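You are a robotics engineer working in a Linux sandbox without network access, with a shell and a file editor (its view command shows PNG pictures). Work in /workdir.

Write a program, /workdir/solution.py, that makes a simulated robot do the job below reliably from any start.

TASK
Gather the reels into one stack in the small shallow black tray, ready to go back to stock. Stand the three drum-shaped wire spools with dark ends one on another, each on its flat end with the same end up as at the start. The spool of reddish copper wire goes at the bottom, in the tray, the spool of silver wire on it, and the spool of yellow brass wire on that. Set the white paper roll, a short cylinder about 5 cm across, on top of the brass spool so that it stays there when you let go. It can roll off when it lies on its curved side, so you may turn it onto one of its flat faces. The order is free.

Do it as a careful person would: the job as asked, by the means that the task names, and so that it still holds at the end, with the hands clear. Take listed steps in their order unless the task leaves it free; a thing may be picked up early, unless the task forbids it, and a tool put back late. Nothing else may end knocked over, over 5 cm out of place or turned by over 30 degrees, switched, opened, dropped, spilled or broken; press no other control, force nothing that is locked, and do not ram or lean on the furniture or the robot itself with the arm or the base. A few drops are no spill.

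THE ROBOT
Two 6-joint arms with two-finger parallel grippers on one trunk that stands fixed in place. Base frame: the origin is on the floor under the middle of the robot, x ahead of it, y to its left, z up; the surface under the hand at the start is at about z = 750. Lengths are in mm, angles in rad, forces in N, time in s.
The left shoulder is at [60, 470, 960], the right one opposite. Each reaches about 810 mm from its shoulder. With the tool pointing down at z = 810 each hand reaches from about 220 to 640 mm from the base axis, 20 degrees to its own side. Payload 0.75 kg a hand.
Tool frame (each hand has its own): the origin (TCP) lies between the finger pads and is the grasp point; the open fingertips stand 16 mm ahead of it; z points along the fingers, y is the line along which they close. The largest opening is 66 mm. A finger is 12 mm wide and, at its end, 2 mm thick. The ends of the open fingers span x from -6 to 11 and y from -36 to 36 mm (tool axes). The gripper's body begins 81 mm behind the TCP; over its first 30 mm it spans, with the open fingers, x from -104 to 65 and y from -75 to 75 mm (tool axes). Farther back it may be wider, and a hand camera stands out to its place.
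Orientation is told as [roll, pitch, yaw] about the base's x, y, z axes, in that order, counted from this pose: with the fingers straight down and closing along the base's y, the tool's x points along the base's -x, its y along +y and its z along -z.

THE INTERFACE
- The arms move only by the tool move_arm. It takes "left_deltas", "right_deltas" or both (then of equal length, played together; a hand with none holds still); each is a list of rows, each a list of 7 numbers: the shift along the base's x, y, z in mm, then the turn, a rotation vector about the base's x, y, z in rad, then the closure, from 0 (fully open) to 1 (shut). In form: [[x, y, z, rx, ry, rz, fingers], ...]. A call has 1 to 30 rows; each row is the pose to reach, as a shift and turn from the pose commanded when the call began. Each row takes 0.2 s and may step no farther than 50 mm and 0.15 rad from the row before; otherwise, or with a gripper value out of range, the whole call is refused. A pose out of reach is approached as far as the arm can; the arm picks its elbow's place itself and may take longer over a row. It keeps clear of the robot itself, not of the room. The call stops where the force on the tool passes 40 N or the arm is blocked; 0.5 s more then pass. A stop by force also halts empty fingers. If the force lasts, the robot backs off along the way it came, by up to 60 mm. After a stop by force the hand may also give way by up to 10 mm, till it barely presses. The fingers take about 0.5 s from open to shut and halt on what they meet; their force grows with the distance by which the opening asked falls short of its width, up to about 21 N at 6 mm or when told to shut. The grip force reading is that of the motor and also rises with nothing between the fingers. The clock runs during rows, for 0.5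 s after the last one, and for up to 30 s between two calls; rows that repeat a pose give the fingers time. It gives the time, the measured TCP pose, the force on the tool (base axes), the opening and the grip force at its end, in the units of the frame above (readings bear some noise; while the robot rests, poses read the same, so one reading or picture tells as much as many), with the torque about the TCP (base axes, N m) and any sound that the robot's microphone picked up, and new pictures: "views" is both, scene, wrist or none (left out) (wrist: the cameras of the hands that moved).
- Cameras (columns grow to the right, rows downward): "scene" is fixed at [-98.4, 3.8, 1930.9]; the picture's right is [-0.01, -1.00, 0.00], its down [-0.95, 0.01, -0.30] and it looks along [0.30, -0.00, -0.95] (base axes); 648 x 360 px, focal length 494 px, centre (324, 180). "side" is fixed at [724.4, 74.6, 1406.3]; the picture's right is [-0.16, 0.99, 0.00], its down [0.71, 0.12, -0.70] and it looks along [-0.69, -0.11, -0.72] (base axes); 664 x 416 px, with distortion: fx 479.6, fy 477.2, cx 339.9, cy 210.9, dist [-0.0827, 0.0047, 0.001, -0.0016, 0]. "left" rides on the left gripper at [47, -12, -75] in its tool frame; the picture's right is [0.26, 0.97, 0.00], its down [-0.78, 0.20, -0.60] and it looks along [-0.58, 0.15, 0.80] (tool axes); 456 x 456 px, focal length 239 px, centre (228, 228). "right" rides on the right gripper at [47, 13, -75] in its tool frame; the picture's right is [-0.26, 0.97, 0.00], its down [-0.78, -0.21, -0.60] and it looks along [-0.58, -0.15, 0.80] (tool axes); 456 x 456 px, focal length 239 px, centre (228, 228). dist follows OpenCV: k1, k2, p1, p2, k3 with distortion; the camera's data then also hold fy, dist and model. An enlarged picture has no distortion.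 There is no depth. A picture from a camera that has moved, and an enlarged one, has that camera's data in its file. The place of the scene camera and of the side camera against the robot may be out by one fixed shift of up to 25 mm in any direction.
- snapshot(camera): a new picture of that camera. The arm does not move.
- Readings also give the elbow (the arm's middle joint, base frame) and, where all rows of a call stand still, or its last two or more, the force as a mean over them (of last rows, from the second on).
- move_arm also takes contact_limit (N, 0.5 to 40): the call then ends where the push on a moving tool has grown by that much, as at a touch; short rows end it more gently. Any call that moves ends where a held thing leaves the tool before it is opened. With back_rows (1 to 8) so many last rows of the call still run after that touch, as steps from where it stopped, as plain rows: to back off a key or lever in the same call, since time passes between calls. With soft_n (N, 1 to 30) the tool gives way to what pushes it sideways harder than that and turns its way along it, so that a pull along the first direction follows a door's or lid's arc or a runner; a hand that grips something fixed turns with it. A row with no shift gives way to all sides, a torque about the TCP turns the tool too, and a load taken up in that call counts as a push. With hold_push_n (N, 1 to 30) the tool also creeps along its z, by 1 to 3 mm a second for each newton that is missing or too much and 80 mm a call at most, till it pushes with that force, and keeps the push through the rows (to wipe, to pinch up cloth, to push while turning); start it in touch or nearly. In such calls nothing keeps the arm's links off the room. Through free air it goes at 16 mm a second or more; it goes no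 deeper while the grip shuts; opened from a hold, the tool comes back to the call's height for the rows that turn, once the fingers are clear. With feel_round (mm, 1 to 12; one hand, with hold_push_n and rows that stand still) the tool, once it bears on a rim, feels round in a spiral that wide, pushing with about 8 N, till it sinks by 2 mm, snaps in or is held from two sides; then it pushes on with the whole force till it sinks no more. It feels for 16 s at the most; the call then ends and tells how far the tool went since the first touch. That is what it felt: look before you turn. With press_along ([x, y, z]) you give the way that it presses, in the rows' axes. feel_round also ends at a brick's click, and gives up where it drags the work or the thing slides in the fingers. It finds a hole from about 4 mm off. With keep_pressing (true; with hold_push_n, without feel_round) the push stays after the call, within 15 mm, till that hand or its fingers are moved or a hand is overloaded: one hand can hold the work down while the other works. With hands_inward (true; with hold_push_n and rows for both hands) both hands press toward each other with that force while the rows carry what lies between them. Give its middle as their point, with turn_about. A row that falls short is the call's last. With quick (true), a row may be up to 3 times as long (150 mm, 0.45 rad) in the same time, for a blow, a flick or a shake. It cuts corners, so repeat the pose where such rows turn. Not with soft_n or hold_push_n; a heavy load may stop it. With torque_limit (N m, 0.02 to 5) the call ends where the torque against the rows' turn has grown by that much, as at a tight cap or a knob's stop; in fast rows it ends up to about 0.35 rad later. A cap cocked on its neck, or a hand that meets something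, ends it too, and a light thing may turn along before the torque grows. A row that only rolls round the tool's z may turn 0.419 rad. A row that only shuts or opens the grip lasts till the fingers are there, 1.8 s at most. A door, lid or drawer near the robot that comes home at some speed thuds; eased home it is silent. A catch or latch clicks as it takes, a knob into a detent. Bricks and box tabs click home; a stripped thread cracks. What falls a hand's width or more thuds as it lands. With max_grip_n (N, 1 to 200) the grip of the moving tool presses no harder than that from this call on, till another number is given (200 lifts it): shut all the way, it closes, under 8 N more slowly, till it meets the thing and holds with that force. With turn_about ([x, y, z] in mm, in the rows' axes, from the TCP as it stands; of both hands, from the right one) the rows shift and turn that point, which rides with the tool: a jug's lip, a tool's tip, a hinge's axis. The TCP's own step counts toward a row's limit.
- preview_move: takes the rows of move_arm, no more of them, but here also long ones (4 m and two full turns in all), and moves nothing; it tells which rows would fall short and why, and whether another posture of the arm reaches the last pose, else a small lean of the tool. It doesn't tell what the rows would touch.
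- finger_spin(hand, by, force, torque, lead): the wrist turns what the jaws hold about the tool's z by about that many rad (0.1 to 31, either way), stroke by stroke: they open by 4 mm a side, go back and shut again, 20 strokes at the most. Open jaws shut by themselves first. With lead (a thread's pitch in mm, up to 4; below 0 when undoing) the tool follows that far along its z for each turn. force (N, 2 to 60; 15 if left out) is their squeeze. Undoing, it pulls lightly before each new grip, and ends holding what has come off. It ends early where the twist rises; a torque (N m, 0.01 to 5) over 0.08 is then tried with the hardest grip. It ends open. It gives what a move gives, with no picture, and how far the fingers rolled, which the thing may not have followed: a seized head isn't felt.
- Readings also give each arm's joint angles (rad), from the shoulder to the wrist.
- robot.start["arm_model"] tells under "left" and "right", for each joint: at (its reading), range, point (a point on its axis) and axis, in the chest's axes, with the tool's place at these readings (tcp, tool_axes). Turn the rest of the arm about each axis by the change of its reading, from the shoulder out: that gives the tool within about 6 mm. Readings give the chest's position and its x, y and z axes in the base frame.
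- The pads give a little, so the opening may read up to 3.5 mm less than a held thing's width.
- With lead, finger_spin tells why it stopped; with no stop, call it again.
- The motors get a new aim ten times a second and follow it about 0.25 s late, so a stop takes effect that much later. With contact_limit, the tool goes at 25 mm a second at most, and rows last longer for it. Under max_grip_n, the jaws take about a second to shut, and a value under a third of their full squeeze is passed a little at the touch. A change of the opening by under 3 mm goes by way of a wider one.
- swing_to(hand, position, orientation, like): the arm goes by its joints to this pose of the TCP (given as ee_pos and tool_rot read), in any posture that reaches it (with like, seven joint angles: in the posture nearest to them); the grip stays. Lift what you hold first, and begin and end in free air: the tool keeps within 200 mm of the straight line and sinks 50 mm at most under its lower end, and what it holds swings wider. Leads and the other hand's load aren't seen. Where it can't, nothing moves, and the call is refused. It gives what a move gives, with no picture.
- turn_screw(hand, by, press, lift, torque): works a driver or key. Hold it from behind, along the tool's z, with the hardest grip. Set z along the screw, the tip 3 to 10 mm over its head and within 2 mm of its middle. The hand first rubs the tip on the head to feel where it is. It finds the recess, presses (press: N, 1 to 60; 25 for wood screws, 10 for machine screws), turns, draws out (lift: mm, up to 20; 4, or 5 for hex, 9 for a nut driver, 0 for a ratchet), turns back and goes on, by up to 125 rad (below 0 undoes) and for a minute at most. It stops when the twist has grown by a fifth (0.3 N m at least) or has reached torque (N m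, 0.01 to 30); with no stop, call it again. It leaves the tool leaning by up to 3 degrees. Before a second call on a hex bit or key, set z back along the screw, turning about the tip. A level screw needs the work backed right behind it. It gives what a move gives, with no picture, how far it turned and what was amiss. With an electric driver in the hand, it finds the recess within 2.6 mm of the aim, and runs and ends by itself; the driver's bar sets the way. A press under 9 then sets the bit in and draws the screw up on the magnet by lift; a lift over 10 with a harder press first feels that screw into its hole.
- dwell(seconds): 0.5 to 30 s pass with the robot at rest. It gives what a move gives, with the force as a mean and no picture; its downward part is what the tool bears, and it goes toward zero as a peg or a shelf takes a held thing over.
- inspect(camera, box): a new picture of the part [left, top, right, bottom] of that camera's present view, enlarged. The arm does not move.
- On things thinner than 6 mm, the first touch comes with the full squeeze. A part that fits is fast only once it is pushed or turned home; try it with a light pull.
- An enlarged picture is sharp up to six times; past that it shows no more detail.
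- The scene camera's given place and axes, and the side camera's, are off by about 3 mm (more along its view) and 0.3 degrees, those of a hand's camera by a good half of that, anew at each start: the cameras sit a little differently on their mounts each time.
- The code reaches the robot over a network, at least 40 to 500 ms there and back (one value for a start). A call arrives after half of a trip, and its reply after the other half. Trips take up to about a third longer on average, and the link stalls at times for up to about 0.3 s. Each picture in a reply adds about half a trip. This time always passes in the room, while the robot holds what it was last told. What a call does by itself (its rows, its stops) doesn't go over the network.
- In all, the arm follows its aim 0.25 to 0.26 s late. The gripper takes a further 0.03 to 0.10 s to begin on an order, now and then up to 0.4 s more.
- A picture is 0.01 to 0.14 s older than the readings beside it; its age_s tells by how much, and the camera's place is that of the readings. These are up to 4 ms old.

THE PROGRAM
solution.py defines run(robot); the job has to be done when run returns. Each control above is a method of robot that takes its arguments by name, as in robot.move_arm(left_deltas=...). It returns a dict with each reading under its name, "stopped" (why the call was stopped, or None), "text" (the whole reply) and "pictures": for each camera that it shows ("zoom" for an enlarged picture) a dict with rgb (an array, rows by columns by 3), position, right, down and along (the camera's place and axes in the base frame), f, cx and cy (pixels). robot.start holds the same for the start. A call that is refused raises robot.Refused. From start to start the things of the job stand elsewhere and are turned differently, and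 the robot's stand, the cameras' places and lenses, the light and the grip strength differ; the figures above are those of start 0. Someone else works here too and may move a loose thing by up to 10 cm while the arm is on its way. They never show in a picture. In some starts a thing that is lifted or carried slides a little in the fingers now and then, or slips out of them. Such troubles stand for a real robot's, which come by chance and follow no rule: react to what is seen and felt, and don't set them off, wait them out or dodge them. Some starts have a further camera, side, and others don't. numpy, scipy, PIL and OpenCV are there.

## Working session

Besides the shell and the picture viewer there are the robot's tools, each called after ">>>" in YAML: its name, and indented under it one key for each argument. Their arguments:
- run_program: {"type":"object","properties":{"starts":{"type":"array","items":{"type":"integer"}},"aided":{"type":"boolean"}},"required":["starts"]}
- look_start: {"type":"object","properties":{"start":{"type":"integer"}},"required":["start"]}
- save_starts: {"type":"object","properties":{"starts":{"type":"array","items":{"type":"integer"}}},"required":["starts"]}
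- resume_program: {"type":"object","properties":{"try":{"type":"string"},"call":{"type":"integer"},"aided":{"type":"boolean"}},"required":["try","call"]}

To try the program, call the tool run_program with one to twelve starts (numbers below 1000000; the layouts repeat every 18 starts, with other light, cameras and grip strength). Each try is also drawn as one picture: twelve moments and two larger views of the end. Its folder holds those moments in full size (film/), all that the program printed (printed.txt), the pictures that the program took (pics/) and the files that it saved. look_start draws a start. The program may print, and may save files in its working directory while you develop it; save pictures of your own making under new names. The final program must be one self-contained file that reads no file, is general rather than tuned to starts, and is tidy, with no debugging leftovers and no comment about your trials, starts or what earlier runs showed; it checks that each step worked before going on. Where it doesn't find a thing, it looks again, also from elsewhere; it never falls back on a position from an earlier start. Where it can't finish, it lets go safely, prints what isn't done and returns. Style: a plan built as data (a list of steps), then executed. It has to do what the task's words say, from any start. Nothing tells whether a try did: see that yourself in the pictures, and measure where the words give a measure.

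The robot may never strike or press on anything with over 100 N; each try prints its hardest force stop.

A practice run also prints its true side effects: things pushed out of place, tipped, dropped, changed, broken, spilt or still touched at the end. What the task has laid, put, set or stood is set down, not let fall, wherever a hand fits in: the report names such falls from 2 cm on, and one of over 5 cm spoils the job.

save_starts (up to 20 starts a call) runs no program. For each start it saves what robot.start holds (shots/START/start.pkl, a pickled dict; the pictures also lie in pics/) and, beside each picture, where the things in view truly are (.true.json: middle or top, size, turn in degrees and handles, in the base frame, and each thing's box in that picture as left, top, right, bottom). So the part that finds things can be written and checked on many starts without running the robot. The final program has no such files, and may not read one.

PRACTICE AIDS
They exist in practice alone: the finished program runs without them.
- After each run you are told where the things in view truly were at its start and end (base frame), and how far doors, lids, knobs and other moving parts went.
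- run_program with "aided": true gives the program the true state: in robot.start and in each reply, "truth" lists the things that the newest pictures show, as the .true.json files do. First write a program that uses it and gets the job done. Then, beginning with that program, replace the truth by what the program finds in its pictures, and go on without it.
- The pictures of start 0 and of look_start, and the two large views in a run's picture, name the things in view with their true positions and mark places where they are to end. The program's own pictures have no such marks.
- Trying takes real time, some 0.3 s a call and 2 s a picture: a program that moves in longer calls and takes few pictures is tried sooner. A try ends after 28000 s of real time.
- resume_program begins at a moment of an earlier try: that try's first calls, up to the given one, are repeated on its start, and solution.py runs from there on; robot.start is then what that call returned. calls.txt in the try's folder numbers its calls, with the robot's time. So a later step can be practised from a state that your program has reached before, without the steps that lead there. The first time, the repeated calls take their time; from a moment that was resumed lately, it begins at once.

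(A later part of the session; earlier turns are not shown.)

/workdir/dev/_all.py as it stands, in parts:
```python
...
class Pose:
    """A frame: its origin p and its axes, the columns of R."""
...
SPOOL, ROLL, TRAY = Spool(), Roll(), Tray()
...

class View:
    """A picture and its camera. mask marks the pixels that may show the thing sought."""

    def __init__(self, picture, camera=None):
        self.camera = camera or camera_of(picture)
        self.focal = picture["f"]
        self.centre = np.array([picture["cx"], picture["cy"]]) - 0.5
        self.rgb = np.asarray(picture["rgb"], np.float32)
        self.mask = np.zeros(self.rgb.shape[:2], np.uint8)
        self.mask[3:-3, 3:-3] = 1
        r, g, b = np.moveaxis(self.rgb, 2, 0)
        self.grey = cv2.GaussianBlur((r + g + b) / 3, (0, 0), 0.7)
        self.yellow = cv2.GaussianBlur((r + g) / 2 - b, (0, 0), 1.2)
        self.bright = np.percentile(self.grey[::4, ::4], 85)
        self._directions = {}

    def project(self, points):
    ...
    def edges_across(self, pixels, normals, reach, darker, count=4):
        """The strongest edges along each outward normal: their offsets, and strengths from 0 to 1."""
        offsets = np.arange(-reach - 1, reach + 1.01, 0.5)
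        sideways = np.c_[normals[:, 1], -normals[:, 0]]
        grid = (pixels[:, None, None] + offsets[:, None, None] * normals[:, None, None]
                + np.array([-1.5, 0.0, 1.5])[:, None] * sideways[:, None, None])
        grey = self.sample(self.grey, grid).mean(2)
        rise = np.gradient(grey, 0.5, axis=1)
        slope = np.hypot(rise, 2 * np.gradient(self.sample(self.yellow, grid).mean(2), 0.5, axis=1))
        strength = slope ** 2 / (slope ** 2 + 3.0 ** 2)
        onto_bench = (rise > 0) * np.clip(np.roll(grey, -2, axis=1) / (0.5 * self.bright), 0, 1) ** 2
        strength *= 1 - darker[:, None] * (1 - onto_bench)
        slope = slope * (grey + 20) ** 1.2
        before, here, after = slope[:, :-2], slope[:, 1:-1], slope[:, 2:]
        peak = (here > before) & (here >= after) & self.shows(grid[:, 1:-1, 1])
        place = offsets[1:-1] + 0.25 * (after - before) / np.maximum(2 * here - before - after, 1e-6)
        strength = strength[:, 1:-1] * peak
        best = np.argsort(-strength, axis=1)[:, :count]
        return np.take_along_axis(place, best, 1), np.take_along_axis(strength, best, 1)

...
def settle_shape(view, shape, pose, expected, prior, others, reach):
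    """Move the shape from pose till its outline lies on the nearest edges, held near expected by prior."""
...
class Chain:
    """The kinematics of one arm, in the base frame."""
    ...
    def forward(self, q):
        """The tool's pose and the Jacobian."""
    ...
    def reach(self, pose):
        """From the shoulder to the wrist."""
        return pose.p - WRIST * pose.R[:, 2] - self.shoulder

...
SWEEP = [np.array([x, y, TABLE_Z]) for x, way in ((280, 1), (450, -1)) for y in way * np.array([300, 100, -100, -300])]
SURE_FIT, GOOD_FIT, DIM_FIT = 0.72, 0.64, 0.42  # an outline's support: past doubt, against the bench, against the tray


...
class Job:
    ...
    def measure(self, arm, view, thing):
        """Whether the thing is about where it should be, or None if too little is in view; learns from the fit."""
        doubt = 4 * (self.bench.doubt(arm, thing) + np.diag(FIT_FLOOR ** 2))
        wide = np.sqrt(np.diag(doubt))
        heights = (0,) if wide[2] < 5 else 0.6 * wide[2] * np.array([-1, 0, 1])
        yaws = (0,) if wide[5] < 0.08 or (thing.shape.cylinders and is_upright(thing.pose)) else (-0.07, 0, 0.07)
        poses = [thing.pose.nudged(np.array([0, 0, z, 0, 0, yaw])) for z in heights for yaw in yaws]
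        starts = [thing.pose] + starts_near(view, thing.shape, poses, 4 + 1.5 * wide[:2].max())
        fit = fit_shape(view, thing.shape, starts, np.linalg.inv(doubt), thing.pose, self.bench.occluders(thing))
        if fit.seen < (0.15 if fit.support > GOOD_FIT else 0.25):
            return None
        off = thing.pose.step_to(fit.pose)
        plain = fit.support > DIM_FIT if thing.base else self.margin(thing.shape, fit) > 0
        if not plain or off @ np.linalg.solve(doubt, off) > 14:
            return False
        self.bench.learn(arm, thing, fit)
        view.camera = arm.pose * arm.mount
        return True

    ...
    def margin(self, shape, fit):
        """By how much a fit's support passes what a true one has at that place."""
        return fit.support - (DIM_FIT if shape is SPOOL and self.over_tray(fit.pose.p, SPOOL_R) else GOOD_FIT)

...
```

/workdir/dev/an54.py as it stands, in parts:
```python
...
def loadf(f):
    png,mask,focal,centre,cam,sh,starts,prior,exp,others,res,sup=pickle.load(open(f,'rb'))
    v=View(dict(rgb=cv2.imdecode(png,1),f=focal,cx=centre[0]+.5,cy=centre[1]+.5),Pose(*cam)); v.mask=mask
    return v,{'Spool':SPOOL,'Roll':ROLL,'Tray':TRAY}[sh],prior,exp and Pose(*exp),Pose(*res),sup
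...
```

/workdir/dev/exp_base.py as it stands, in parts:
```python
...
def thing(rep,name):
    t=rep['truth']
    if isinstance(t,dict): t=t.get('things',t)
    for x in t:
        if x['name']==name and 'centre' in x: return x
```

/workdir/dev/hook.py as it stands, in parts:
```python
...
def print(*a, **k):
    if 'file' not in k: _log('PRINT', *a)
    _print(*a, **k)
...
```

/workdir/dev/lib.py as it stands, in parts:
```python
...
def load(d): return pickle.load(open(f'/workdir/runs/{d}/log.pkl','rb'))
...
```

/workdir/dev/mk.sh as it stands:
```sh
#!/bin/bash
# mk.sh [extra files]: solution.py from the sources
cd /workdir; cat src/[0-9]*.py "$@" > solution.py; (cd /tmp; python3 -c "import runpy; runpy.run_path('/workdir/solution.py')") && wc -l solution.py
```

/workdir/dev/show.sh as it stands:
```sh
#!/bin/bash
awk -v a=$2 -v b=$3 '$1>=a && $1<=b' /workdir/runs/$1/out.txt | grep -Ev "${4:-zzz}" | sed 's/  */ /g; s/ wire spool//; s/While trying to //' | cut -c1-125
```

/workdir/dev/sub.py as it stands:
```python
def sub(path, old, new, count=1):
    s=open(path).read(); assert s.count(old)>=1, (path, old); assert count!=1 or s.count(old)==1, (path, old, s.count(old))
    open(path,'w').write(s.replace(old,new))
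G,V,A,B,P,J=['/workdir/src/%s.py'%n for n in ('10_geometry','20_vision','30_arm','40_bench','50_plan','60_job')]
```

```bash
cd /workdir && cat > /tmp/ed.py <<'EOF'
exec(open('/workdir/dev/sub.py').read())
sub(V, '''class View:
''', '''def sharpness(grey):
    """How steep the picture's strongest edges are for their contrast: 1 if it is sharp, less if it is blurred."""
    fine, coarse = (np.hypot(*np.gradient(cv2.GaussianBlur(grey, (0, 0), blur))) for blur in (0.7, 2.5))
    strong = fine >= np.percentile(fine, 99.5)
    return np.clip(np.median(fine[strong] / (coarse[strong] + 1e-6)) / 2.8, 0.6, 1.0)


class View:
''')
sub(V, '''        self._directions = {}
''', '''        self.faint = 3.0 * sharpness((r + g + b) / 3)   # the slope of an edge that counts half
        self._directions = {}
''')
sub(V, "slope ** 2 / (slope ** 2 + 3.0 ** 2)", "slope ** 2 / (slope ** 2 + self.faint ** 2)")
EOF
python3 /tmp/ed.py; cat dev/lib.py | head -12; cat > dev/an63.py <<'EOF'
exec(open('/workdir/dev/an54.py').read().split("def occ")[0])
out=[]
for d in sorted(glob.glob('/workdir/runs/011_*')+glob.glob('/workdir/runs/010_*')+glob.glob('/workdir/runs/018_*')+glob.glob('/workdir/runs/020_*')+glob.glob('/workdir/runs/01[2-7]_*')):
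    ctx='scene'
    for l in open(d+'/out.txt'):
        w=l.split()
        if len(w)>1 and w[1] in('take','set_on','free_hands','set_down','check_pile','examine'): ctx=w[1]
        m=re.match(r'\s*(\d+)\s+v(\d+) (fit_resting|measure) +(\w+) +sup (\S+) seen (\S+)',l)
        if not m or float(m[6])<.3 or float(m[5])>.76: continue
        try: x=pickle.load(open(f'{d}/f{m[2]}.pkl','rb'))
        except FileNotFoundError: continue
        v,sh,prior,exp,res,sup=loadf(f'{d}/f{m[2]}.pkl')
        if v.faint>2.6: continue
        others=[({'Spool':SPOOL,'Roll':ROLL}[s],Pose(p,R)) for s,p,R in x[9]]
        f=v.faint; new=settle_shape(v,sh,res,exp or res,prior,others,3.).support
        v.faint=3.; old=settle_shape(v,sh,res,exp or res,prior,others,3.).support
        out.append((m[4],m[3],ctx,old,new,f,d[-11:],m[2]))
pickle.dump(out,open('/tmp/o63.pkl','wb'))
import collections
D=collections.defaultdict(list)
for o in out: D[(o[0],o[1],o[2] if o[1]=='measure' else '')].append(o[3:5])
for k in sorted(D):
    a=np.array(D[k]); print(k)
    for lo,hi in ((0,.2),(.2,.3),(.3,.4),(.4,.5),(.5,.6),(.6,.7),(.7,1)):
        s=a[(a[:,0]>=lo)&(a[:,0]<hi)]
        if len(s): print('   old %.2f-%.2f n=%d new %.2f-%.2f gain %.3f'%(s[:,0].min(),s[:,0].max(),len(s),s[:,1].min(),s[:,1].max(),(s[:,1]-s[:,0]).mean()))
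EOF
python3 dev/an63.py
```

```text
import glob, pickle, sys, json, time
_src=''.join(open(f).read() for f in sorted(glob.glob('/workdir/src/[0-9]*.py')))
exec(compile(_src,'/workdir/dev/_all.py','exec')); open('/workdir/dev/_all.py','w').write(_src)
np.set_printoptions(suppress=True,linewidth=200,precision=1)
def load(d): return pickle.load(open(f'/workdir/runs/{d}/log.pkl','rb'))
def rpose(r,h): return Pose(r[h+'_ee_pos'],Rotation.from_euler('xyz',r[h+'_tool_rot']).as_matrix()@FINGERS_DOWN)
def truth(things,name):
    for x in things:
        if x['name']==name and 'centre' in x:
            c=np.array(x['centre']); y=math.radians(x['yaw'])
            if 'spool' in name: return SPOOL,Pose(c)
            if 'tray' in name: return TRAY,Pose([c[0],c[1],750],turn(UP*y))
('Roll', 'fit_resting', '')
   old 0.21-0.30 n=13 new 0.23-0.34 gain 0.040
   old 0.72-0.75 n=5 new 0.76-0.80 gain 0.051
('Roll', 'measure', 'take')
   old 0.05-0.06 n=2 new 0.07-0.08 gain 0.020
   old 0.60-0.60 n=1 new 0.68-0.68 gain 0.081
   old 0.62-0.70 n=16 new 0.70-0.75 gain 0.058
   old 0.71-0.76 n=16 new 0.74-0.81 gain 0.044
('Spool', 'fit_resting', '')
   old 0.15-0.20 n=9 new 0.19-0.27 gain 0.050
   old 0.20-0.30 n=44 new 0.23-0.35 gain 0.030
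   old 0.30-0.39 n=50 new 0.32-0.42 gain 0.025
   old 0.40-0.50 n=46 new 0.42-0.53 gain 0.025
   old 0.50-0.58 n=48 new 0.53-0.59 gain 0.018
   old 0.61-0.70 n=5 new 0.62-0.72 gain 0.015
   old 0.70-0.76 n=36 new 0.73-0.79 gain 0.017
('Spool', 'measure', 'check_pile')
   old 0.45-0.50 n=11 new 0.48-0.53 gain 0.032
   old 0.51-0.60 n=22 new 0.54-0.62 gain 0.025
   old 0.60-0.69 n=7 new 0.62-0.71 gain 0.022
   old 0.74-0.74 n=1 new 0.75-0.75 gain 0.018
('Spool', 'measure', 'set_on')
   old 0.26-0.30 n=5 new 0.29-0.33 gain 0.032
   old 0.31-0.39 n=10 new 0.35-0.42 gain 0.042
   old 0.40-0.49 n=22 new 0.43-0.53 gain 0.031
   old 0.50-0.60 n=26 new 0.52-0.63 gain 0.027
   old 0.60-0.70 n=17 new 0.61-0.70 gain 0.020
   old 0.71-0.75 n=6 new 0.72-0.76 gain 0.017
('Spool', 'measure', 'take')
   old 0.03-0.08 n=4 new 0.04-0.11 gain 0.018
   old 0.59-0.60 n=2 new 0.61-0.64 gain 0.032
   old 0.66-0.70 n=8 new 0.68-0.73 gain 0.024
   old 0.70-0.77 n=39 new 0.72-0.78 gain 0.018
('Tray', 'measure', 'check_pile')
   old 0.38-0.38 n=1 new 0.40-0.40 gain 0.018
   old 0.62-0.62 n=1 new 0.64-0.64 gain 0.020
   old 0.71-0.76 n=2 new 0.72-0.77 gain 0.009
('Tray', 'measure', 'set_on')
   old 0.09-0.10 n=2 new 0.11-0.12 gain 0.017
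   old 0.25-0.25 n=1 new 0.28-0.28 gain 0.027
   old 0.68-0.69 n=2 new 0.69-0.73 gain 0.024
   old 0.72-0.74 n=6 new 0.73-0.76 gain 0.017
```

```bash
cd /workdir && cat > /tmp/ed.py <<'EOF'
exec(open('/workdir/dev/sub.py').read())
sub(J, '''        plain = fit.support > DIM_FIT if thing.base else self.margin(thing.shape, fit) > 0
        if not plain or off @ np.linalg.solve(doubt, off) > 14:
''', '''        if fit.support < (GOOD_FIT if thing is self.tray else DIM_FIT) or off @ np.linalg.solve(doubt, off) > 14:
''')
sub(J, '''SURE_FIT, GOOD_FIT, DIM_FIT = 0.72, 0.64, 0.42  # an outline's support: past doubt, against the bench, against the tray
''', '''# An outline's support: past doubt; enough against the bench; enough against the tray, or where the thing is expected.
SURE_FIT, GOOD_FIT, DIM_FIT = 0.72, 0.64, 0.42
''')
EOF
python3 /tmp/ed.py; dev/mk.sh dev/hook.py; for s in 101 105 107 108; do echo $s; grep -cE "inspect|snapshot" runs/019_start$s/calls.txt; done
```

```text
1737 solution.py
101
52
105
54
107
46
108
49
```

>>> run_program:
  starts: [104,101,105,112,113,114,115,116]
  aided: true

```text
start 104: the program ran to its end; ended at 286 s after 132 calls; force stops 0; side effects: none; picture: runs/021_start104/film.png
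truly, at the start (base frame, mm): copper wire spool middle [309.0, 76.0, 763.0], turned -84.0 degrees; black tray top [381.0, -53.0, 754.0], turned -109.0 degrees; silver wire spool middle [228.0, -120.0, 763.0], turned 11.0 degrees; brass wire spool middle [362.0, 211.0, 763.0], turned -131.0 degrees; tag roll middle [296.0, -310.0, 775.0], turned -96.0 degrees; coin middle [472.0, 38.0, 751.0], turned -90.0 degrees; malachite wrapped pendant middle [470.0, 265.0, 754.0], turned -90.0 degrees; coin middle [498.0, 15.0, 751.0], turned -20.0 degrees; coin middle [526.0, 42.0, 751.0], turned 50.0 degrees; box lid middle [545.0, 315.0, 797.0], turned -90.0 degrees; rubber stamp middle [585.0, 55.0, 789.0], turned 0.0 degrees; black tray middle [381.0, -53.0, 758.0], turned -109.0 degrees; gift box middle [545.0, 315.0, 773.0], turned -90.0 degrees; order card middle [605.0, 165.0, 751.0], turned -90.0 degrees; bench scale tare button middle [499.0, -145.0, 769.0], slid to -0.0 (shut 0.0, open 2.0); rose quartz wrapped pendant middle [470.0, 380.0, 754.0], turned -90.0 degrees
truly, at the end (base frame, mm): copper wire spool middle [382.0, -54.0, 767.0], turned -101.0 degrees; black tray top [381.0, -53.0, 754.0], turned -109.0 degrees; silver wire spool middle [385.0, -51.0, 793.0], turned 154.0 degrees; brass wire spool middle [386.0, -53.0, 819.0], turned -165.0 degrees; tag roll middle [388.0, -52.0, 852.0], turned -150.0 degrees; cash box key middle [491.0, -359.0, 796.0], turned to 0.0 degrees (shut 0.0, open 90.0); rose quartz wrapped pendant middle [470.0, 380.0, 754.0], turned -90.0 degrees; garnet wrapped pendant middle [476.0, 409.0, 754.0], turned -90.0 degrees; lid of the cash box middle [562.0, -355.0, 828.0], turned to -0.0 degrees (shut 0.0, open 100.0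); water jug middle [560.0, 465.0, 822.0], turned 110.0 degrees; malachite wrapped pendant middle [470.0, 265.0, 754.0], turned -90.0 degrees; turquoise wrapped pendant middle [472.0, 527.0, 754.0], turned -90.0 degrees; box lid middle [545.0, 315.0, 797.0], turned -90.0 degrees; gift box middle [545.0, 315.0, 773.0], turned -90.0 degrees; cash box middle [558.0, -355.0, 777.0], turned -90.0 degrees; bench scale tare button middle [499.0, -145.0, 769.0], slid to -0.0 (shut 0.0, open 2.0)
truly, parts that move: bench scale tare button slides from 0 (shut) to 2 (open) mm: -0 at the start, -0 to -0 on the way, -0 at the end; cash box key turns from 0 (shut) to 90 (open) degrees: 0 at the start, 0 to 0 on the way, 0 at the end; lid of the cash box turns from 0 (shut) to 100 (open) degrees: -0 at the start, -0 to -0 on the way, -0 at the end; turntable switch turns from -12 (shut) to 12 (open) degrees: -12 at the start, -12 to -12 on the way, -12 at the end
The stack stands in the tray.

start 101: the program ran to its end; ended at 240 s after 120 calls; force stops 0; side effects: none; picture: runs/021_start101/film.png
truly, at the start (base frame, mm): copper wire spool middle [287.0, 97.0, 763.0], turned 16.0 degrees; black tray top [456.0, 26.0, 754.0], turned -79.0 degrees; silver wire spool middle [386.0, -111.0, 763.0], turned -152.0 degrees; brass wire spool middle [411.0, 225.0, 763.0], turned 90.0 degrees; tag roll middle [465.0, -302.0, 775.0], turned -154.0 degrees; black tray middle [456.0, 26.0, 758.0], turned -79.0 degrees; malachite wrapped pendant middle [520.0, 265.0, 754.0], turned -90.0 degrees; coin middle [522.0, 38.0, 751.0], turned -90.0 degrees; bench scale tare button middle [549.0, -145.0, 769.0], slid to -0.0 (shut 0.0, open 2.0); coin middle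 [548.0, 15.0, 751.0], turned -20.0 degrees; coin middle [576.0, 42.0, 751.0], turned 50.0 degrees; box lid middle [595.0, 315.0, 797.0], turned -90.0 degrees; rose quartz wrapped pendant middle [520.0, 380.0, 754.0], turned -90.0 degrees; rubber stamp middle [635.0, 55.0, 789.0], turned 0.0 degrees; gift box middle [595.0, 315.0, 773.0], turned -90.0 degrees
truly, at the end (base frame, mm): copper wire spool middle [457.0, 24.0, 767.0], turned 28.0 degrees; black tray top [456.0, 26.0, 754.0], turned -79.0 degrees; silver wire spool middle [458.0, 26.0, 793.0], turned -114.0 degrees; brass wire spool middle [458.0, 24.0, 819.0], turned 42.0 degrees; tag roll middle [457.0, 25.0, 852.0], turned 141.0 degrees; cash box key middle [541.0, -359.0, 796.0], turned to 0.0 degrees (shut 0.0, open 90.0); rose quartz wrapped pendant middle [520.0, 380.0, 754.0], turned -90.0 degrees; garnet wrapped pendant middle [526.0, 409.0, 754.0], turned -90.0 degrees; lid of the cash box middle [612.0, -355.0, 828.0], turned to -0.0 degrees (shut 0.0, open 100.0); turquoise wrapped pendant middle [522.0, 527.0, 754.0], turned -90.0 degrees; malachite wrapped pendant middle [520.0, 265.0, 754.0], turned -90.0 degrees; water jug middle [610.0, 465.0, 822.0], turned 110.0 degrees; box lid middle [595.0, 315.0, 797.0], turned -90.0 degrees; cash box middle [608.0, -355.0, 777.0], turned -90.0 degrees; gift box middle [595.0, 315.0, 773.0], turned -90.0 degrees; jewellery brush middle [540.0, 610.0, 767.0], turned -90.0 degrees
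truly, parts that move: bench scale tare button slides from 0 (shut) to 2 (open) mm: -0 at the start, -0 to -0 on the way, -0 at the end; cash box key turns from 0 (shut) to 90 (open) degrees: 0 at the start, 0 to 0 on the way, 0 at the end; lid of the cash box turns from 0 (shut) to 100 (open) degrees: -0 at the start, -0 to -0 on the way, -0 at the end; turntable switch turns from -12 (shut) to 12 (open) degrees: -12 at the start, -12 to -12 on the way, -12 at the end
The stack stands in the tray.

start 105: the program ran to its end; ended at 262 s after 149 calls; force stops 0; side effects: none; picture: runs/021_start105/film.png
truly, at the start (base frame, mm): copper wire spool middle [301.0, 120.0, 763.0], turned 39.0 degrees; black tray top [453.0, 19.0, 754.0], turned 96.0 degrees; silver wire spool middle [337.0, -92.0, 763.0], turned 129.0 degrees; brass wire spool middle [372.0, 265.0, 763.0], turned -81.0 degrees; tag roll middle [431.0, -296.0, 775.0], turned 101.0 degrees; black tray middle [453.0, 19.0, 758.0], turned 96.0 degrees; malachite wrapped pendant middle [520.0, 265.0, 754.0], turned -90.0 degrees; box lid middle [595.0, 315.0, 797.0], turned -90.0 degrees; coin middle [522.0, 38.0, 751.0], turned -90.0 degrees; bench scale tare button middle [549.0, -145.0, 769.0], slid to -0.0 (shut 0.0, open 2.0); rose quartz wrapped pendant middle [520.0, 380.0, 754.0], turned -90.0 degrees; coin middle [548.0, 15.0, 751.0], turned -20.0 degrees; gift box middle [595.0, 315.0, 773.0], turned -90.0 degrees; garnet wrapped pendant middle [526.0, 409.0, 754.0], turned -90.0 degrees; coin middle [576.0, 42.0, 751.0], turned 50.0 degrees; water jug middle [610.0, 465.0, 822.0], turned 110.0 degrees
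truly, at the end (base frame, mm): copper wire spool middle [454.0, 18.0, 767.0], turned 29.0 degrees; black tray top [453.0, 19.0, 754.0], turned 96.0 degrees; silver wire spool middle [455.0, 17.0, 793.0], turned 161.0 degrees; brass wire spool middle [454.0, 17.0, 819.0], turned -148.0 degrees; tag roll middle [456.0, 17.0, 852.0], turned -36.0 degrees; cash box key middle [541.0, -359.0, 796.0], turned to 0.0 degrees (shut 0.0, open 90.0); rose quartz wrapped pendant middle [520.0, 380.0, 754.0], turned -90.0 degrees; garnet wrapped pendant middle [526.0, 409.0, 754.0], turned -90.0 degrees; turquoise wrapped pendant middle [522.0, 527.0, 754.0], turned -90.0 degrees; lid of the cash box middle [612.0, -355.0, 828.0], turned to -0.0 degrees (shut 0.0, open 100.0); malachite wrapped pendant middle [520.0, 265.0, 754.0], turned -90.0 degrees; water jug middle [610.0, 465.0, 822.0], turned 110.0 degrees; box lid middle [595.0, 315.0, 797.0], turned -90.0 degrees; gift box middle [595.0, 315.0, 773.0], turned -90.0 degrees; cash box middle [608.0, -355.0, 777.0], turned -90.0 degrees; jewellery brush middle [540.0, 610.0, 767.0], turned -90.0 degrees
truly, parts that move: bench scale tare button slides from 0 (shut) to 2 (open) mm: -0 at the start, -0 to -0 on the way, -0 at the end; cash box key turns from 0 (shut) to 90 (open) degrees: 0 at the start, 0 to 0 on the way, 0 at the end; lid of the cash box turns from 0 (shut) to 100 (open) degrees: -0 at the start, -0 to -0 on the way, -0 at the end; turntable switch turns from -12 (shut) to 12 (open) degrees: -12 at the start, -12 to -12 on the way, -12 at the end
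While trying to stand the silver spool on the copper spool: the silver spool sits badly in the fingers.
The stack stands in the tray.

start 112: the program ran to its end; ended at 414 s after 241 calls; force stops 0; side effects: none; picture: runs/021_start112/film.png
truly, at the start (base frame, mm): copper wire spool middle [387.0, 120.0, 763.0], turned 129.0 degrees; black tray top [505.0, 59.0, 754.0], turned 87.0 degrees; silver wire spool middle [343.0, -59.0, 763.0], turned 73.0 degrees; brass wire spool middle [433.0, 285.0, 763.0], turned 52.0 degrees; tag roll middle [475.0, -215.0, 775.0], turned -41.0 degrees; malachite wrapped pendant middle [570.0, 365.0, 754.0], turned -90.0 degrees; coin middle [572.0, 138.0, 751.0], turned -90.0 degrees; box lid middle [645.0, 415.0, 797.0], turned -90.0 degrees; black tray middle [505.0, 59.0, 758.0], turned 87.0 degrees; gift box middle [645.0, 415.0, 773.0], turned -90.0 degrees; coin middle [598.0, 115.0, 751.0], turned -20.0 degrees; bench scale tare button middle [599.0, -45.0, 769.0], slid to -0.0 (shut 0.0, open 2.0); coin middle [626.0, 142.0, 751.0], turned 50.0 degrees; cash box key middle [591.0, -259.0, 796.0], turned to 0.0 degrees (shut 0.0, open 90.0); rubber stamp middle [685.0, 155.0, 789.0], turned 0.0 degrees; order card middle [705.0, 265.0, 751.0], turned -90.0 degrees
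truly, at the end (base frame, mm): copper wire spool middle [507.0, 58.0, 767.0], turned 116.0 degrees; black tray top [505.0, 59.0, 754.0], turned 87.0 degrees; silver wire spool middle [508.0, 57.0, 793.0], turned 92.0 degrees; brass wire spool middle [508.0, 57.0, 819.0], turned 7.0 degrees; tag roll middle [511.0, 59.0, 852.0], turned -170.0 degrees; malachite wrapped pendant middle [570.0, 365.0, 754.0], turned -90.0 degrees; rose quartz wrapped pendant middle [570.0, 480.0, 754.0], turned -90.0 degrees; cash box key middle [591.0, -259.0, 796.0], turned to 0.0 degrees (shut 0.0, open 90.0); garnet wrapped pendant middle [576.0, 509.0, 754.0], turned -90.0 degrees; box lid middle [645.0, 415.0, 797.0], turned -90.0 degrees; gift box middle [645.0, 415.0, 773.0], turned -90.0 degrees; lid of the cash box middle [662.0, -255.0, 828.0], turned to -0.0 degrees (shut 0.0, open 100.0); turquoise wrapped pendant middle [572.0, 627.0, 754.0], turned -90.0 degrees; water jug middle [660.0, 565.0, 822.0], turned 110.0 degrees; cash box middle [658.0, -255.0, 777.0], turned -90.0 degrees; coin middle [572.0, 138.0, 751.0], turned -90.0 degrees
truly, parts that move: bench scale tare button slides from 0 (shut) to 2 (open) mm: -0 at the start, -0 to -0 on the way, -0 at the end; cash box key turns from 0 (shut) to 90 (open) degrees: 0 at the start, 0 to 0 on the way, 0 at the end; lid of the cash box turns from 0 (shut) to 100 (open) degrees: -0 at the start, -0 to -0 on the way, -0 at the end; turntable switch turns from -12 (shut) to 12 (open) degrees: -12 at the start, -12 to -12 on the way, -12 at the end
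While trying to stand the brass spool on the silver spool: the brass spool is not where it was.
While trying to stand the roll on the brass spool: the roll sits badly in the fingers.
While trying to stand the roll on the brass spool: the roll sits badly in the fingers.
While trying to stand the roll on the brass spool: the roll sits badly in the fingers.
While trying to stand the roll on the brass spool: the roll sits badly in the fingers.
While trying to stand the roll on the brass spool: the roll sits badly in the fingers.
The stack stands in the tray.

start 113: the program ran to its end; ended at 220 s after 121 calls; force stops 0; side effects: none; picture: runs/021_start113/film.png
truly, at the start (base frame, mm): copper wire spool middle [337.0, -15.0, 763.0], turned -55.0 degrees; black tray top [454.0, -120.0, 754.0], turned 92.0 degrees; silver wire spool middle [313.0, -156.0, 763.0], turned 63.0 degrees; brass wire spool middle [372.0, 96.0, 763.0], turned 24.0 degrees; tag roll middle [455.0, -296.0, 775.0], turned -69.0 degrees; black tray middle [454.0, -120.0, 758.0], turned 92.0 degrees; bench scale tare button middle [549.0, -195.0, 769.0], slid to -0.0 (shut 0.0, open 2.0); coin middle [522.0, -12.0, 751.0], turned -90.0 degrees; cash box key middle [541.0, -409.0, 796.0], turned to 0.0 degrees (shut 0.0, open 90.0); coin middle [548.0, -35.0, 751.0], turned -20.0 degrees; coin middle [576.0, -8.0, 751.0], turned 50.0 degrees; malachite wrapped pendant middle [520.0, 215.0, 754.0], turned -90.0 degrees; lid of the cash box middle [612.0, -405.0, 828.0], turned to -0.0 degrees (shut 0.0, open 100.0); bench scale middle [635.0, -140.0, 759.0], turned -90.0 degrees; rubber stamp middle [635.0, 5.0, 789.0], turned 0.0 degrees; cash box middle [608.0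, -405.0, 777.0], turned -90.0 degrees
truly, at the end (base frame, mm): copper wire spool middle [455.0, -119.0, 767.0], turned -89.0 degrees; black tray top [454.0, -120.0, 754.0], turned 93.0 degrees; silver wire spool middle [456.0, -118.0, 793.0], turned 37.0 degrees; brass wire spool middle [458.0, -118.0, 819.0], turned -29.0 degrees; tag roll middle [459.0, -117.0, 852.0], turned -78.0 degrees; cash box key middle [541.0, -409.0, 796.0], turned to 0.0 degrees (shut 0.0, open 90.0); garnet wrapped pendant middle [526.0, 359.0, 754.0], turned -90.0 degrees; rose quartz wrapped pendant middle [520.0, 330.0, 754.0], turned -90.0 degrees; turquoise wrapped pendant middle [522.0, 477.0, 754.0], turned -90.0 degrees; lid of the cash box middle [612.0, -405.0, 828.0], turned to -0.0 degrees (shut 0.0, open 100.0); water jug middle [610.0, 415.0, 822.0], turned 110.0 degrees; jewellery brush middle [540.0, 560.0, 767.0], turned -90.0 degrees; malachite wrapped pendant middle [520.0, 215.0, 754.0], turned -90.0 degrees; box lid middle [595.0, 265.0, 797.0], turned -90.0 degrees; cash box middle [608.0, -405.0, 777.0], turned -90.0 degrees; bench scale tare button middle [549.0, -195.0, 769.0], slid to -0.0 (shut 0.0, open 2.0)
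truly, parts that move: bench scale tare button slides from 0 (shut) to 2 (open) mm: -0 at the start, -0 to -0 on the way, -0 at the end; cash box key turns from 0 (shut) to 90 (open) degrees: 0 at the start, 0 to 0 on the way, 0 at the end; lid of the cash box turns from 0 (shut) to 100 (open) degrees: -0 at the start, -0 to -0 on the way, -0 at the end; turntable switch turns from -12 (shut) to 12 (open) degrees: -12 at the start, -12 to -12 on the way, -12 at the end
The stack stands in the tray.

start 114: the program ran to its end; ended at 242 s after 123 calls; force stops 0; side effects: none; picture: runs/021_start114/film.png
truly, at the start (base frame, mm): copper wire spool middle [306.0, 214.0, 763.0], turned 35.0 degrees; black tray top [425.0, 24.0, 754.0], turned 152.0 degrees; silver wire spool middle [285.0, -37.0, 763.0], turned -174.0 degrees; brass wire spool middle [406.0, 237.0, 763.0], turned 163.0 degrees; tag roll middle [473.0, -113.0, 775.0], turned -107.0 degrees; black tray middle [425.0, 24.0, 758.0], turned 152.0 degrees; bench scale tare button middle [549.0, -95.0, 769.0], slid to -0.0 (shut 0.0, open 2.0); coin middle [522.0, 88.0, 751.0], turned -90.0 degrees; coin middle [548.0, 65.0, 751.0], turned -20.0 degrees; malachite wrapped pendant middle [520.0, 315.0, 754.0], turned -90.0 degrees; coin middle [576.0, 92.0, 751.0], turned 50.0 degrees; bench scale middle [635.0, -40.0, 759.0], turned -90.0 degrees; cash box key middle [541.0, -309.0, 796.0], turned to 0.0 degrees (shut 0.0, open 90.0); box lid middle [595.0, 365.0, 797.0], turned -90.0 degrees; rubber stamp middle [635.0, 105.0, 789.0], turned 0.0 degrees; lid of the cash box middle [612.0, -305.0, 828.0], turned to -0.0 degrees (shut 0.0, open 100.0)
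truly, at the end (base frame, mm): copper wire spool middle [424.0, 23.0, 767.0], turned 48.0 degrees; black tray top [425.0, 24.0, 754.0], turned 152.0 degrees; silver wire spool middle [423.0, 22.0, 793.0], turned -141.0 degrees; brass wire spool middle [423.0, 21.0, 819.0], turned 111.0 degrees; tag roll middle [424.0, 21.0, 852.0], turned -52.0 degrees; cash box key middle [541.0, -309.0, 796.0], turned to 0.0 degrees (shut 0.0, open 90.0); rose quartz wrapped pendant middle [520.0, 430.0, 754.0], turned -90.0 degrees; garnet wrapped pendant middle [526.0, 459.0, 754.0], turned -90.0 degrees; malachite wrapped pendant middle [520.0, 315.0, 754.0], turned -90.0 degrees; lid of the cash box middle [612.0, -305.0, 828.0], turned to -0.0 degrees (shut 0.0, open 100.0); box lid middle [595.0, 365.0, 797.0], turned -90.0 degrees; turquoise wrapped pendant middle [522.0, 578.0, 754.0], turned -90.0 degrees; water jug middle [610.0, 515.0, 822.0], turned 110.0 degrees; gift box middle [595.0, 365.0, 773.0], turned -90.0 degrees; cash box middle [608.0, -305.0, 777.0], turned -90.0 degrees; jewellery brush middle [540.0, 660.0, 767.0], turned -90.0 degrees
truly, parts that move: bench scale tare button slides from 0 (shut) to 2 (open) mm: -0 at the start, -0 to -0 on the way, -0 at the end; cash box key turns from 0 (shut) to 90 (open) degrees: 0 at the start, 0 to 0 on the way, 0 at the end; lid of the cash box turns from 0 (shut) to 100 (open) degrees: -0 at the start, -0 to -0 on the way, -0 at the end; turntable switch turns from -12 (shut) to 12 (open) degrees: -12 at the start, -12 to -12 on the way, -12 at the end
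The stack stands in the tray.

start 115: the program ran to its end; ended at 250 s after 124 calls; force stops 0; side effects: none; picture: runs/021_start115/film.png
truly, at the start (base frame, mm): copper wire spool middle [248.0, 127.0, 763.0], turned -31.0 degrees; black tray top [376.0, 86.0, 754.0], turned 115.0 degrees; silver wire spool middle [227.0, -81.0, 763.0], turned 53.0 degrees; brass wire spool middle [357.0, 235.0, 763.0], turned -158.0 degrees; tag roll middle [424.0, -48.0, 775.0], turned -122.0 degrees; black tray middle [376.0, 86.0, 758.0], turned 115.0 degrees; bench scale tare button middle [499.0, -95.0, 769.0], slid to -0.0 (shut 0.0, open 2.0); coin middle [472.0, 88.0, 751.0], turned -90.0 degrees; coin middle [498.0, 65.0, 751.0], turned -20.0 degrees; coin middle [526.0, 92.0, 751.0], turned 50.0 degrees; bench scale middle [585.0, -40.0, 759.0], turned -90.0 degrees; rubber stamp middle [585.0, 105.0, 789.0], turned 0.0 degrees; box lid middle [545.0, 365.0, 797.0], turned -90.0 degrees; malachite wrapped pendant middle [470.0, 315.0, 754.0], turned -90.0 degrees; rose quartz wrapped pendant middle [470.0, 430.0, 754.0], turned -90.0 degrees; gift box middle [545.0, 365.0, 773.0], turned -90.0 degrees
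truly, at the end (base frame, mm): copper wire spool middle [376.0, 85.0, 767.0], turned -158.0 degrees; black tray top [376.0, 86.0, 754.0], turned 115.0 degrees; silver wire spool middle [377.0, 86.0, 793.0], turned -39.0 degrees; brass wire spool middle [377.0, 85.0, 819.0], turned -169.0 degrees; tag roll middle [377.0, 86.0, 852.0], turned 88.0 degrees; cash box key middle [491.0, -309.0, 796.0], turned to 0.0 degrees (shut 0.0, open 90.0); rose quartz wrapped pendant middle [470.0, 430.0, 754.0], turned -90.0 degrees; garnet wrapped pendant middle [476.0, 459.0, 754.0], turned -90.0 degrees; malachite wrapped pendant middle [470.0, 315.0, 754.0], turned -90.0 degrees; box lid middle [545.0, 365.0, 797.0], turned -90.0 degrees; lid of the cash box middle [562.0, -305.0, 828.0], turned to -0.0 degrees (shut 0.0, open 100.0); water jug middle [560.0, 515.0, 822.0], turned 110.0 degrees; gift box middle [545.0, 365.0, 773.0], turned -90.0 degrees; turquoise wrapped pendant middle [472.0, 578.0, 754.0], turned -90.0 degrees; cash box middle [558.0, -305.0, 777.0], turned -90.0 degrees; jewellery brush middle [490.0, 660.0, 767.0], turned -90.0 degrees
truly, parts that move: bench scale tare button slides from 0 (shut) to 2 (open) mm: -0 at the start, -0 to -0 on the way, -0 at the end; cash box key turns from 0 (shut) to 90 (open) degrees: 0 at the start, 0 to 0 on the way, 0 at the end; lid of the cash box turns from 0 (shut) to 100 (open) degrees: -0 at the start, -0 to -0 on the way, -0 at the end; turntable switch turns from -12 (shut) to 12 (open) degrees: -12 at the start, -12 to -12 on the way, -12 at the end
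The stack stands in the tray.

start 116: the program ran to its end; ended at 295 s after 139 calls; force stops 0; side effects: none; picture: runs/021_start116/film.png
truly, at the start (base frame, mm): copper wire spool middle [252.0, 92.0, 763.0], turned -125.0 degrees; black tray top [378.0, -16.0, 754.0], turned -107.0 degrees; silver wire spool middle [241.0, -140.0, 763.0], turned 63.0 degrees; brass wire spool middle [340.0, 110.0, 763.0], turned -90.0 degrees; tag roll middle [386.0, -252.0, 775.0], turned -173.0 degrees; malachite wrapped pendant middle [470.0, 215.0, 754.0], turned -90.0 degrees; box lid middle [545.0, 265.0, 797.0], turned -90.0 degrees; bench scale tare button middle [499.0, -195.0, 769.0], slid to -0.0 (shut 0.0, open 2.0); gift box middle [545.0, 265.0, 773.0], turned -90.0 degrees; rose quartz wrapped pendant middle [470.0, 330.0, 754.0], turned -90.0 degrees; black tray middle [378.0, -16.0, 758.0], turned -107.0 degrees; garnet wrapped pendant middle [476.0, 359.0, 754.0], turned -90.0 degrees; coin middle [472.0, -12.0, 751.0], turned -90.0 degrees; cash box key middle [491.0, -409.0, 796.0], turned to 0.0 degrees (shut 0.0, open 90.0); order card middle [605.0, 115.0, 751.0], turned -90.0 degrees; coin middle [526.0, -8.0, 751.0], turned 50.0 degrees
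truly, at the end (base frame, mm): copper wire spool middle [379.0, -15.0, 767.0], turned 132.0 degrees; black tray top [378.0, -16.0, 754.0], turned -107.0 degrees; silver wire spool middle [379.0, -14.0, 793.0], turned -176.0 degrees; brass wire spool middle [381.0, -14.0, 819.0], turned -111.0 degrees; tag roll middle [383.0, -11.0, 852.0], turned 50.0 degrees; cash box key middle [491.0, -409.0, 796.0], turned to 0.0 degrees (shut 0.0, open 90.0); garnet wrapped pendant middle [476.0, 359.0, 754.0], turned -90.0 degrees; turquoise wrapped pendant middle [472.0, 477.0, 754.0], turned -90.0 degrees; rose quartz wrapped pendant middle [470.0, 330.0, 754.0], turned -90.0 degrees; lid of the cash box middle [562.0, -405.0, 828.0], turned to -0.0 degrees (shut 0.0, open 100.0); water jug middle [560.0, 415.0, 822.0], turned 110.0 degrees; jewellery brush middle [490.0, 560.0, 767.0], turned -90.0 degrees; box lid middle [545.0, 265.0, 797.0], turned -90.0 degrees; cash box middle [558.0, -405.0, 777.0], turned -90.0 degrees; malachite wrapped pendant middle [470.0, 215.0, 754.0], turned -90.0 degrees; bench scale tare button middle [499.0, -195.0, 769.0], slid to -0.0 (shut 0.0, open 2.0)
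truly, parts that move: bench scale tare button slides from 0 (shut) to 2 (open) mm: -0 at the start, -0 to -0 on the way, -0 at the end; cash box key turns from 0 (shut) to 90 (open) degrees: 0 at the start, 0 to 0 on the way, 0 at the end; lid of the cash box turns from 0 (shut) to 100 (open) degrees: -0 at the start, -0 to -0 on the way, -0 at the end; turntable switch turns from -12 (shut) to 12 (open) degrees: -12 at the start, -12 to -12 on the way, -12 at the end
While trying to stand the silver spool on the copper spool: the silver spool is not where it was.
The stack stands in the tray.
```

```bash
cd /workdir && dev/show.sh 021_start112 190 420 | grep -E "PRINT|take |TRUTH tag|measure_grip|set_down|hand_over|set_fingers gap [45]" | cut -c1-105 | sed 's/stand the roll on the brass spool: //'
```

```text
 194 set_fingers gap 46.4 grip 33.5 at [464.9 -208.3 773.0]
 196 TRUTH tag roll [473.0, -215.0, 795.0] -41.0 1
 196 measure_grip [5.9 0.2 -2.1] axis [-1.00 0.00 0.01]
 196 PRINT the roll sits badly in the fingers.
 196 set_down right 
 199 TRUTH tag roll [475.0, -216.0, 797.0] -41.0 1
 201 TRUTH tag roll [477.0, -216.0, 775.0] -41.0 1
 202 TRUTH tag roll [479.0, -213.0, 775.0] -41.0 9
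 217 take right yaw 3.14 tilt 0.00 tip 1.6 roll
 230 set_fingers gap 46.4 grip 33.2 at [480.2 -214.6 774.1]
 232 TRUTH tag roll [480.0, -212.0, 797.0] -41.0 7
 232 measure_grip [8.7 0.2 -1.4] axis [1.00 0.00 0.01]
 232 PRINT the roll sits badly in the fingers.
 232 set_down right 
 238 TRUTH tag roll [481.0, -212.0, 775.0] -13.0 7
 251 take right yaw 3.14 tilt 0.00 tip 1.6 roll
 263 set_fingers gap 46.8 grip 32.7 at [483.8 -210.6 774.4]
 265 TRUTH tag roll [481.0, -211.0, 797.0] -13.0 8
 265 measure_grip [9.7 0.2 -0.9] axis [1.00 -0.00 0.01]
 265 PRINT the roll sits badly in the fingers.
 265 set_down right 
 270 TRUTH tag roll [483.0, -211.0, 775.0] -13.0 8
 283 take right yaw 0.00 tilt 0.00 tip 1.6 roll
 299 TRUTH tag roll [483.0, -212.0, 775.0] -12.0 11
 299 set_fingers gap 46.0 grip 33.1 at [469.1 -207.1 773.3]
 302 TRUTH tag roll [483.0, -212.0, 798.0] -12.0 11
 302 measure_grip [7.5 0.2 -3.0] axis [-1.00 0.00 0.02]
 302 PRINT the roll sits badly in the fingers.
 302 set_down right 
 304 TRUTH tag roll [484.0, -212.0, 800.0] -13.0 11
 306 TRUTH tag roll [485.0, -212.0, 775.0] -13.0 11
 324 take right yaw 3.14 tilt 0.00 tip 1.6 roll
 336 set_fingers gap 47.0 grip 32.7 at [486.3 -211.0 774.9]
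 338 TRUTH tag roll [486.0, -212.0, 799.0] -13.0 8
 338 measure_grip [8.8 0.2 -0.2] axis [1.00 -0.00 0.01]
 338 PRINT the roll sits badly in the fingers.
 338 set_down right 
 343 TRUTH tag roll [486.0, -211.0, 775.0] -13.0 8
 356 take right yaw 3.14 tilt 0.45 tip -1.6 roll
 370 set_fingers gap 48.3 grip 32.8 at [479.6 -206.6 776.5]
 372 TRUTH tag roll [488.0, -209.0, 800.0] -13.0 7
 372 measure_grip [0.1 -0.0 0.6] axis [0.91 -0.01 -0.42]
 378 TRUTH tag roll [417.0, -136.0, 796.0] -118.0 10
 384 TRUTH tag roll [512.0, 56.0, 889.0] 6.0 90
 384 measure_grip [0.1 -0.0 0.7] axis [0.91 -0.01 -0.42]
 386 TRUTH tag roll [510.0, 56.0, 885.0] 39.0 91
 387 TRUTH tag roll [510.0, 57.0, 868.0] 69.0 91
 387 measure_grip [0.1 -0.0 0.7] axis [0.91 -0.01 -0.42]
 390 TRUTH tag roll [510.0, 59.0, 853.0] 180.0 90
 390 measure_grip [0.1 -0.0 0.7] axis [0.91 -0.01 -0.42]
 414 PRINT The stack stands in the tray.
```

```bash
cd /workdir && sed -n 1,40p dev/sim2.py | cut -c1-190; cat > dev/an64.py <<'EOF'
exec(open('/workdir/dev/lib.py').read())
moves,start=pickle.load(open('/workdir/runs/021_start112/moves.pkl','rb'))
c=Chain(start,'right'); print(c.limits.round(2).tolist())
for e in (1.3,.8,.7,.6,.5,.4,.3,.2,.1,0,-.1,-.2):
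    q=c.at.copy(); q[2]=e; t=c.forward(q)[0]; print(e, round(np.linalg.norm(c.reach(t)),1), end=' | ')
print()
S=[]
for f in glob.glob('/workdir/runs/0[12]*/moves.pkl'):
    moves,start=pickle.load(open(f,'rb')); C={s:Chain(start,s) for s in('left','right')}
    for m in moves:
        r=np.linalg.norm(C[m['side']].reach(Pose(*m['read']))); a=np.linalg.norm(C[m['side']].reach(Pose(*m['aims'][-1])))
        S.append((r,a,m['q'][2]))
S=np.array(S); print(S[np.argsort(-S[:,0])[:8]].round(2).tolist())
EOF
python3 dev/an64.py; grep -h PREVIEW runs/0[12]*/out.txt | cut -c1-170 | head -5
```

```text
# geometry-only dry run with true clutter boxes and random displacements:  sim2.py SEED LAYOUTS...  (SEED 0: no displacement)
exec(open('/workdir/dev/sim.py').read().split("class Stat")[0])
def raw(k):
    S={}
    for f in glob.glob(f'/workdir/shots/{k}/pics/*.true.json'):
        j=json.load(open(f)); j=j if isinstance(j,list) else j.get('things',j)
        for x in j:
            if 'centre' in x and len(x.get('size',[]))==3 and x['name'] not in NM.values(): S[x['name']]=x
    return S
ALL=[raw(k) for k in range(18)]; REF='malachite wrapped pendant'
def boxes(k):
    S=dict(ALL[k])
    for o in ALL:
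        d=np.array(S[REF]['centre'])-o[REF]['centre']
        for n,x in o.items():
            if n not in S and 'coin' not in n: S[n]=dict(x,centre=np.array(x['centre'])+d)
    return [(n,Pose(x['centre'],turn(UP*math.radians(x.get('yaw',0)))).inverse(),np.array(x['size'])/2) for n,x in S.items() if x['centre'][2]>745 and x['centre'][0]<800 and abs(x['centre'][
def room(pts,B): return min((np.linalg.norm(np.maximum(np.abs(P.apply(pts))-h,0),axis=1).min(),n) for n,P,h in B)
def dry(k,T):
    job=Job(Fake(pickle.load(open(f'/workdir/shots/{k}/start.pkl','rb')))); B=boxes(k)
    st=dict(stretch=0,q5=9,spare=9,rows=0,high=0); notes=[]; near=[(999,'')]
    def follow(arm,path,free):
        for q in path[1:]:
            t=arm.chain.forward(q)[0]
            st['stretch']=max(st['stretch'],np.linalg.norm(arm.chain.reach(t))); st['q5']=min(st['q5'],q[4])
            st['spare']=min(st['spare'],(q-arm.chain.limits[:,0]).min(),(arm.chain.limits[:,1]-q).min()); st['rows']+=1
            near.append(room(t.apply(body_points(arm)),B)+((arm.held.name[:3] if arm.held else '')+' at %s tilt %.2f'%(t.p.round(),math.acos(min(1,-t.R[2,2]))),))
            if arm.held: st['high']=max(st['high'],(t*arm.grip).apply(arm.held.shape.hull())[:,2].min()-750)
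        arm.q=path[-1]; arm.take_pose(arm.chain.forward(arm.q)[0])
    Arm.follow=follow; Arm.reaches=lambda s,p:True; Arm.calibrate=lambda s:None
    def fingers(s,c): s.closure=c; s.gap=2*job._t.shape.radius-3 if c else 66
    Arm.set_fingers=fingers; Arm.view=lambda s,p=None:None
    job.measure_grip=lambda *a:None; job.require=lambda *a:None; job.measure_pile=lambda a,t:{job.tray:True,t:True}
    lower=job.lower
    def lw(arm,goal,beyond): lower(arm,goal,0.0); return 0.0
    job.lower=lw
    for n,p in T.items():
        if not job.watch(np.r_[p.p[:2],765]): notes.append('NOVIEW '+n)
        job.bench.put(job.things[n],p,spread(1,.01,.01))
    take=job.take
[[-3.05, 3.05], [-1.82, 1.22], [0.03, 3.11], [-3.05, 3.05], [-1.83, 2.2], [-3.05, 3.05]]
1.3 516.0 | 0.8 578.5 | 0.7 586.7 | 0.6 593.5 | 0.5 598.9 | 0.4 602.7 | 0.3 605.0 | 0.2 605.8 | 0.1 605.1 | 0 602.9 | -0.1 599.1 | -0.2 593.9 | 
[[604.92, 604.32, 0.31], [592.24, 590.5, 0.62], [590.86, 590.3, 0.64], [590.59, 590.3, 0.65], [585.1, 568.79, 0.72], [584.9, 588.88, 0.72], [584.28, 586.97, 0.73], [583.32, 586.75, 0.74]]
   37 PREVIEW left hand would fall short: row 1, 2 (row 1: the arm would meet the other arm; short by 29.0 mm and 0.192 rad; no clear posture reaches the last pose 
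   37 PREVIEW left hand would fall short: row 1, 2 (row 1: the arm would meet the other arm; short by 22.0 mm and 0.017 rad; another posture of the arm reaches the 
   37 PREVIEW left hand would fall short: row 1, 2 (row 1: the arm would meet the other arm; short by 37.0 mm and 0.035 rad; no clear posture reaches the last pose 
   37 PREVIEW left hand would fall short: row 1, 2 (row 1: the arm would meet the other arm; short by 22.0 mm and 0.052 rad; another posture of the arm reaches the 
   37 PREVIEW left hand would fall short: row 1, 2 (row 1: the arm would meet the other arm; short by 20.0 mm and 0.035 rad; another posture of the arm reaches the 
```

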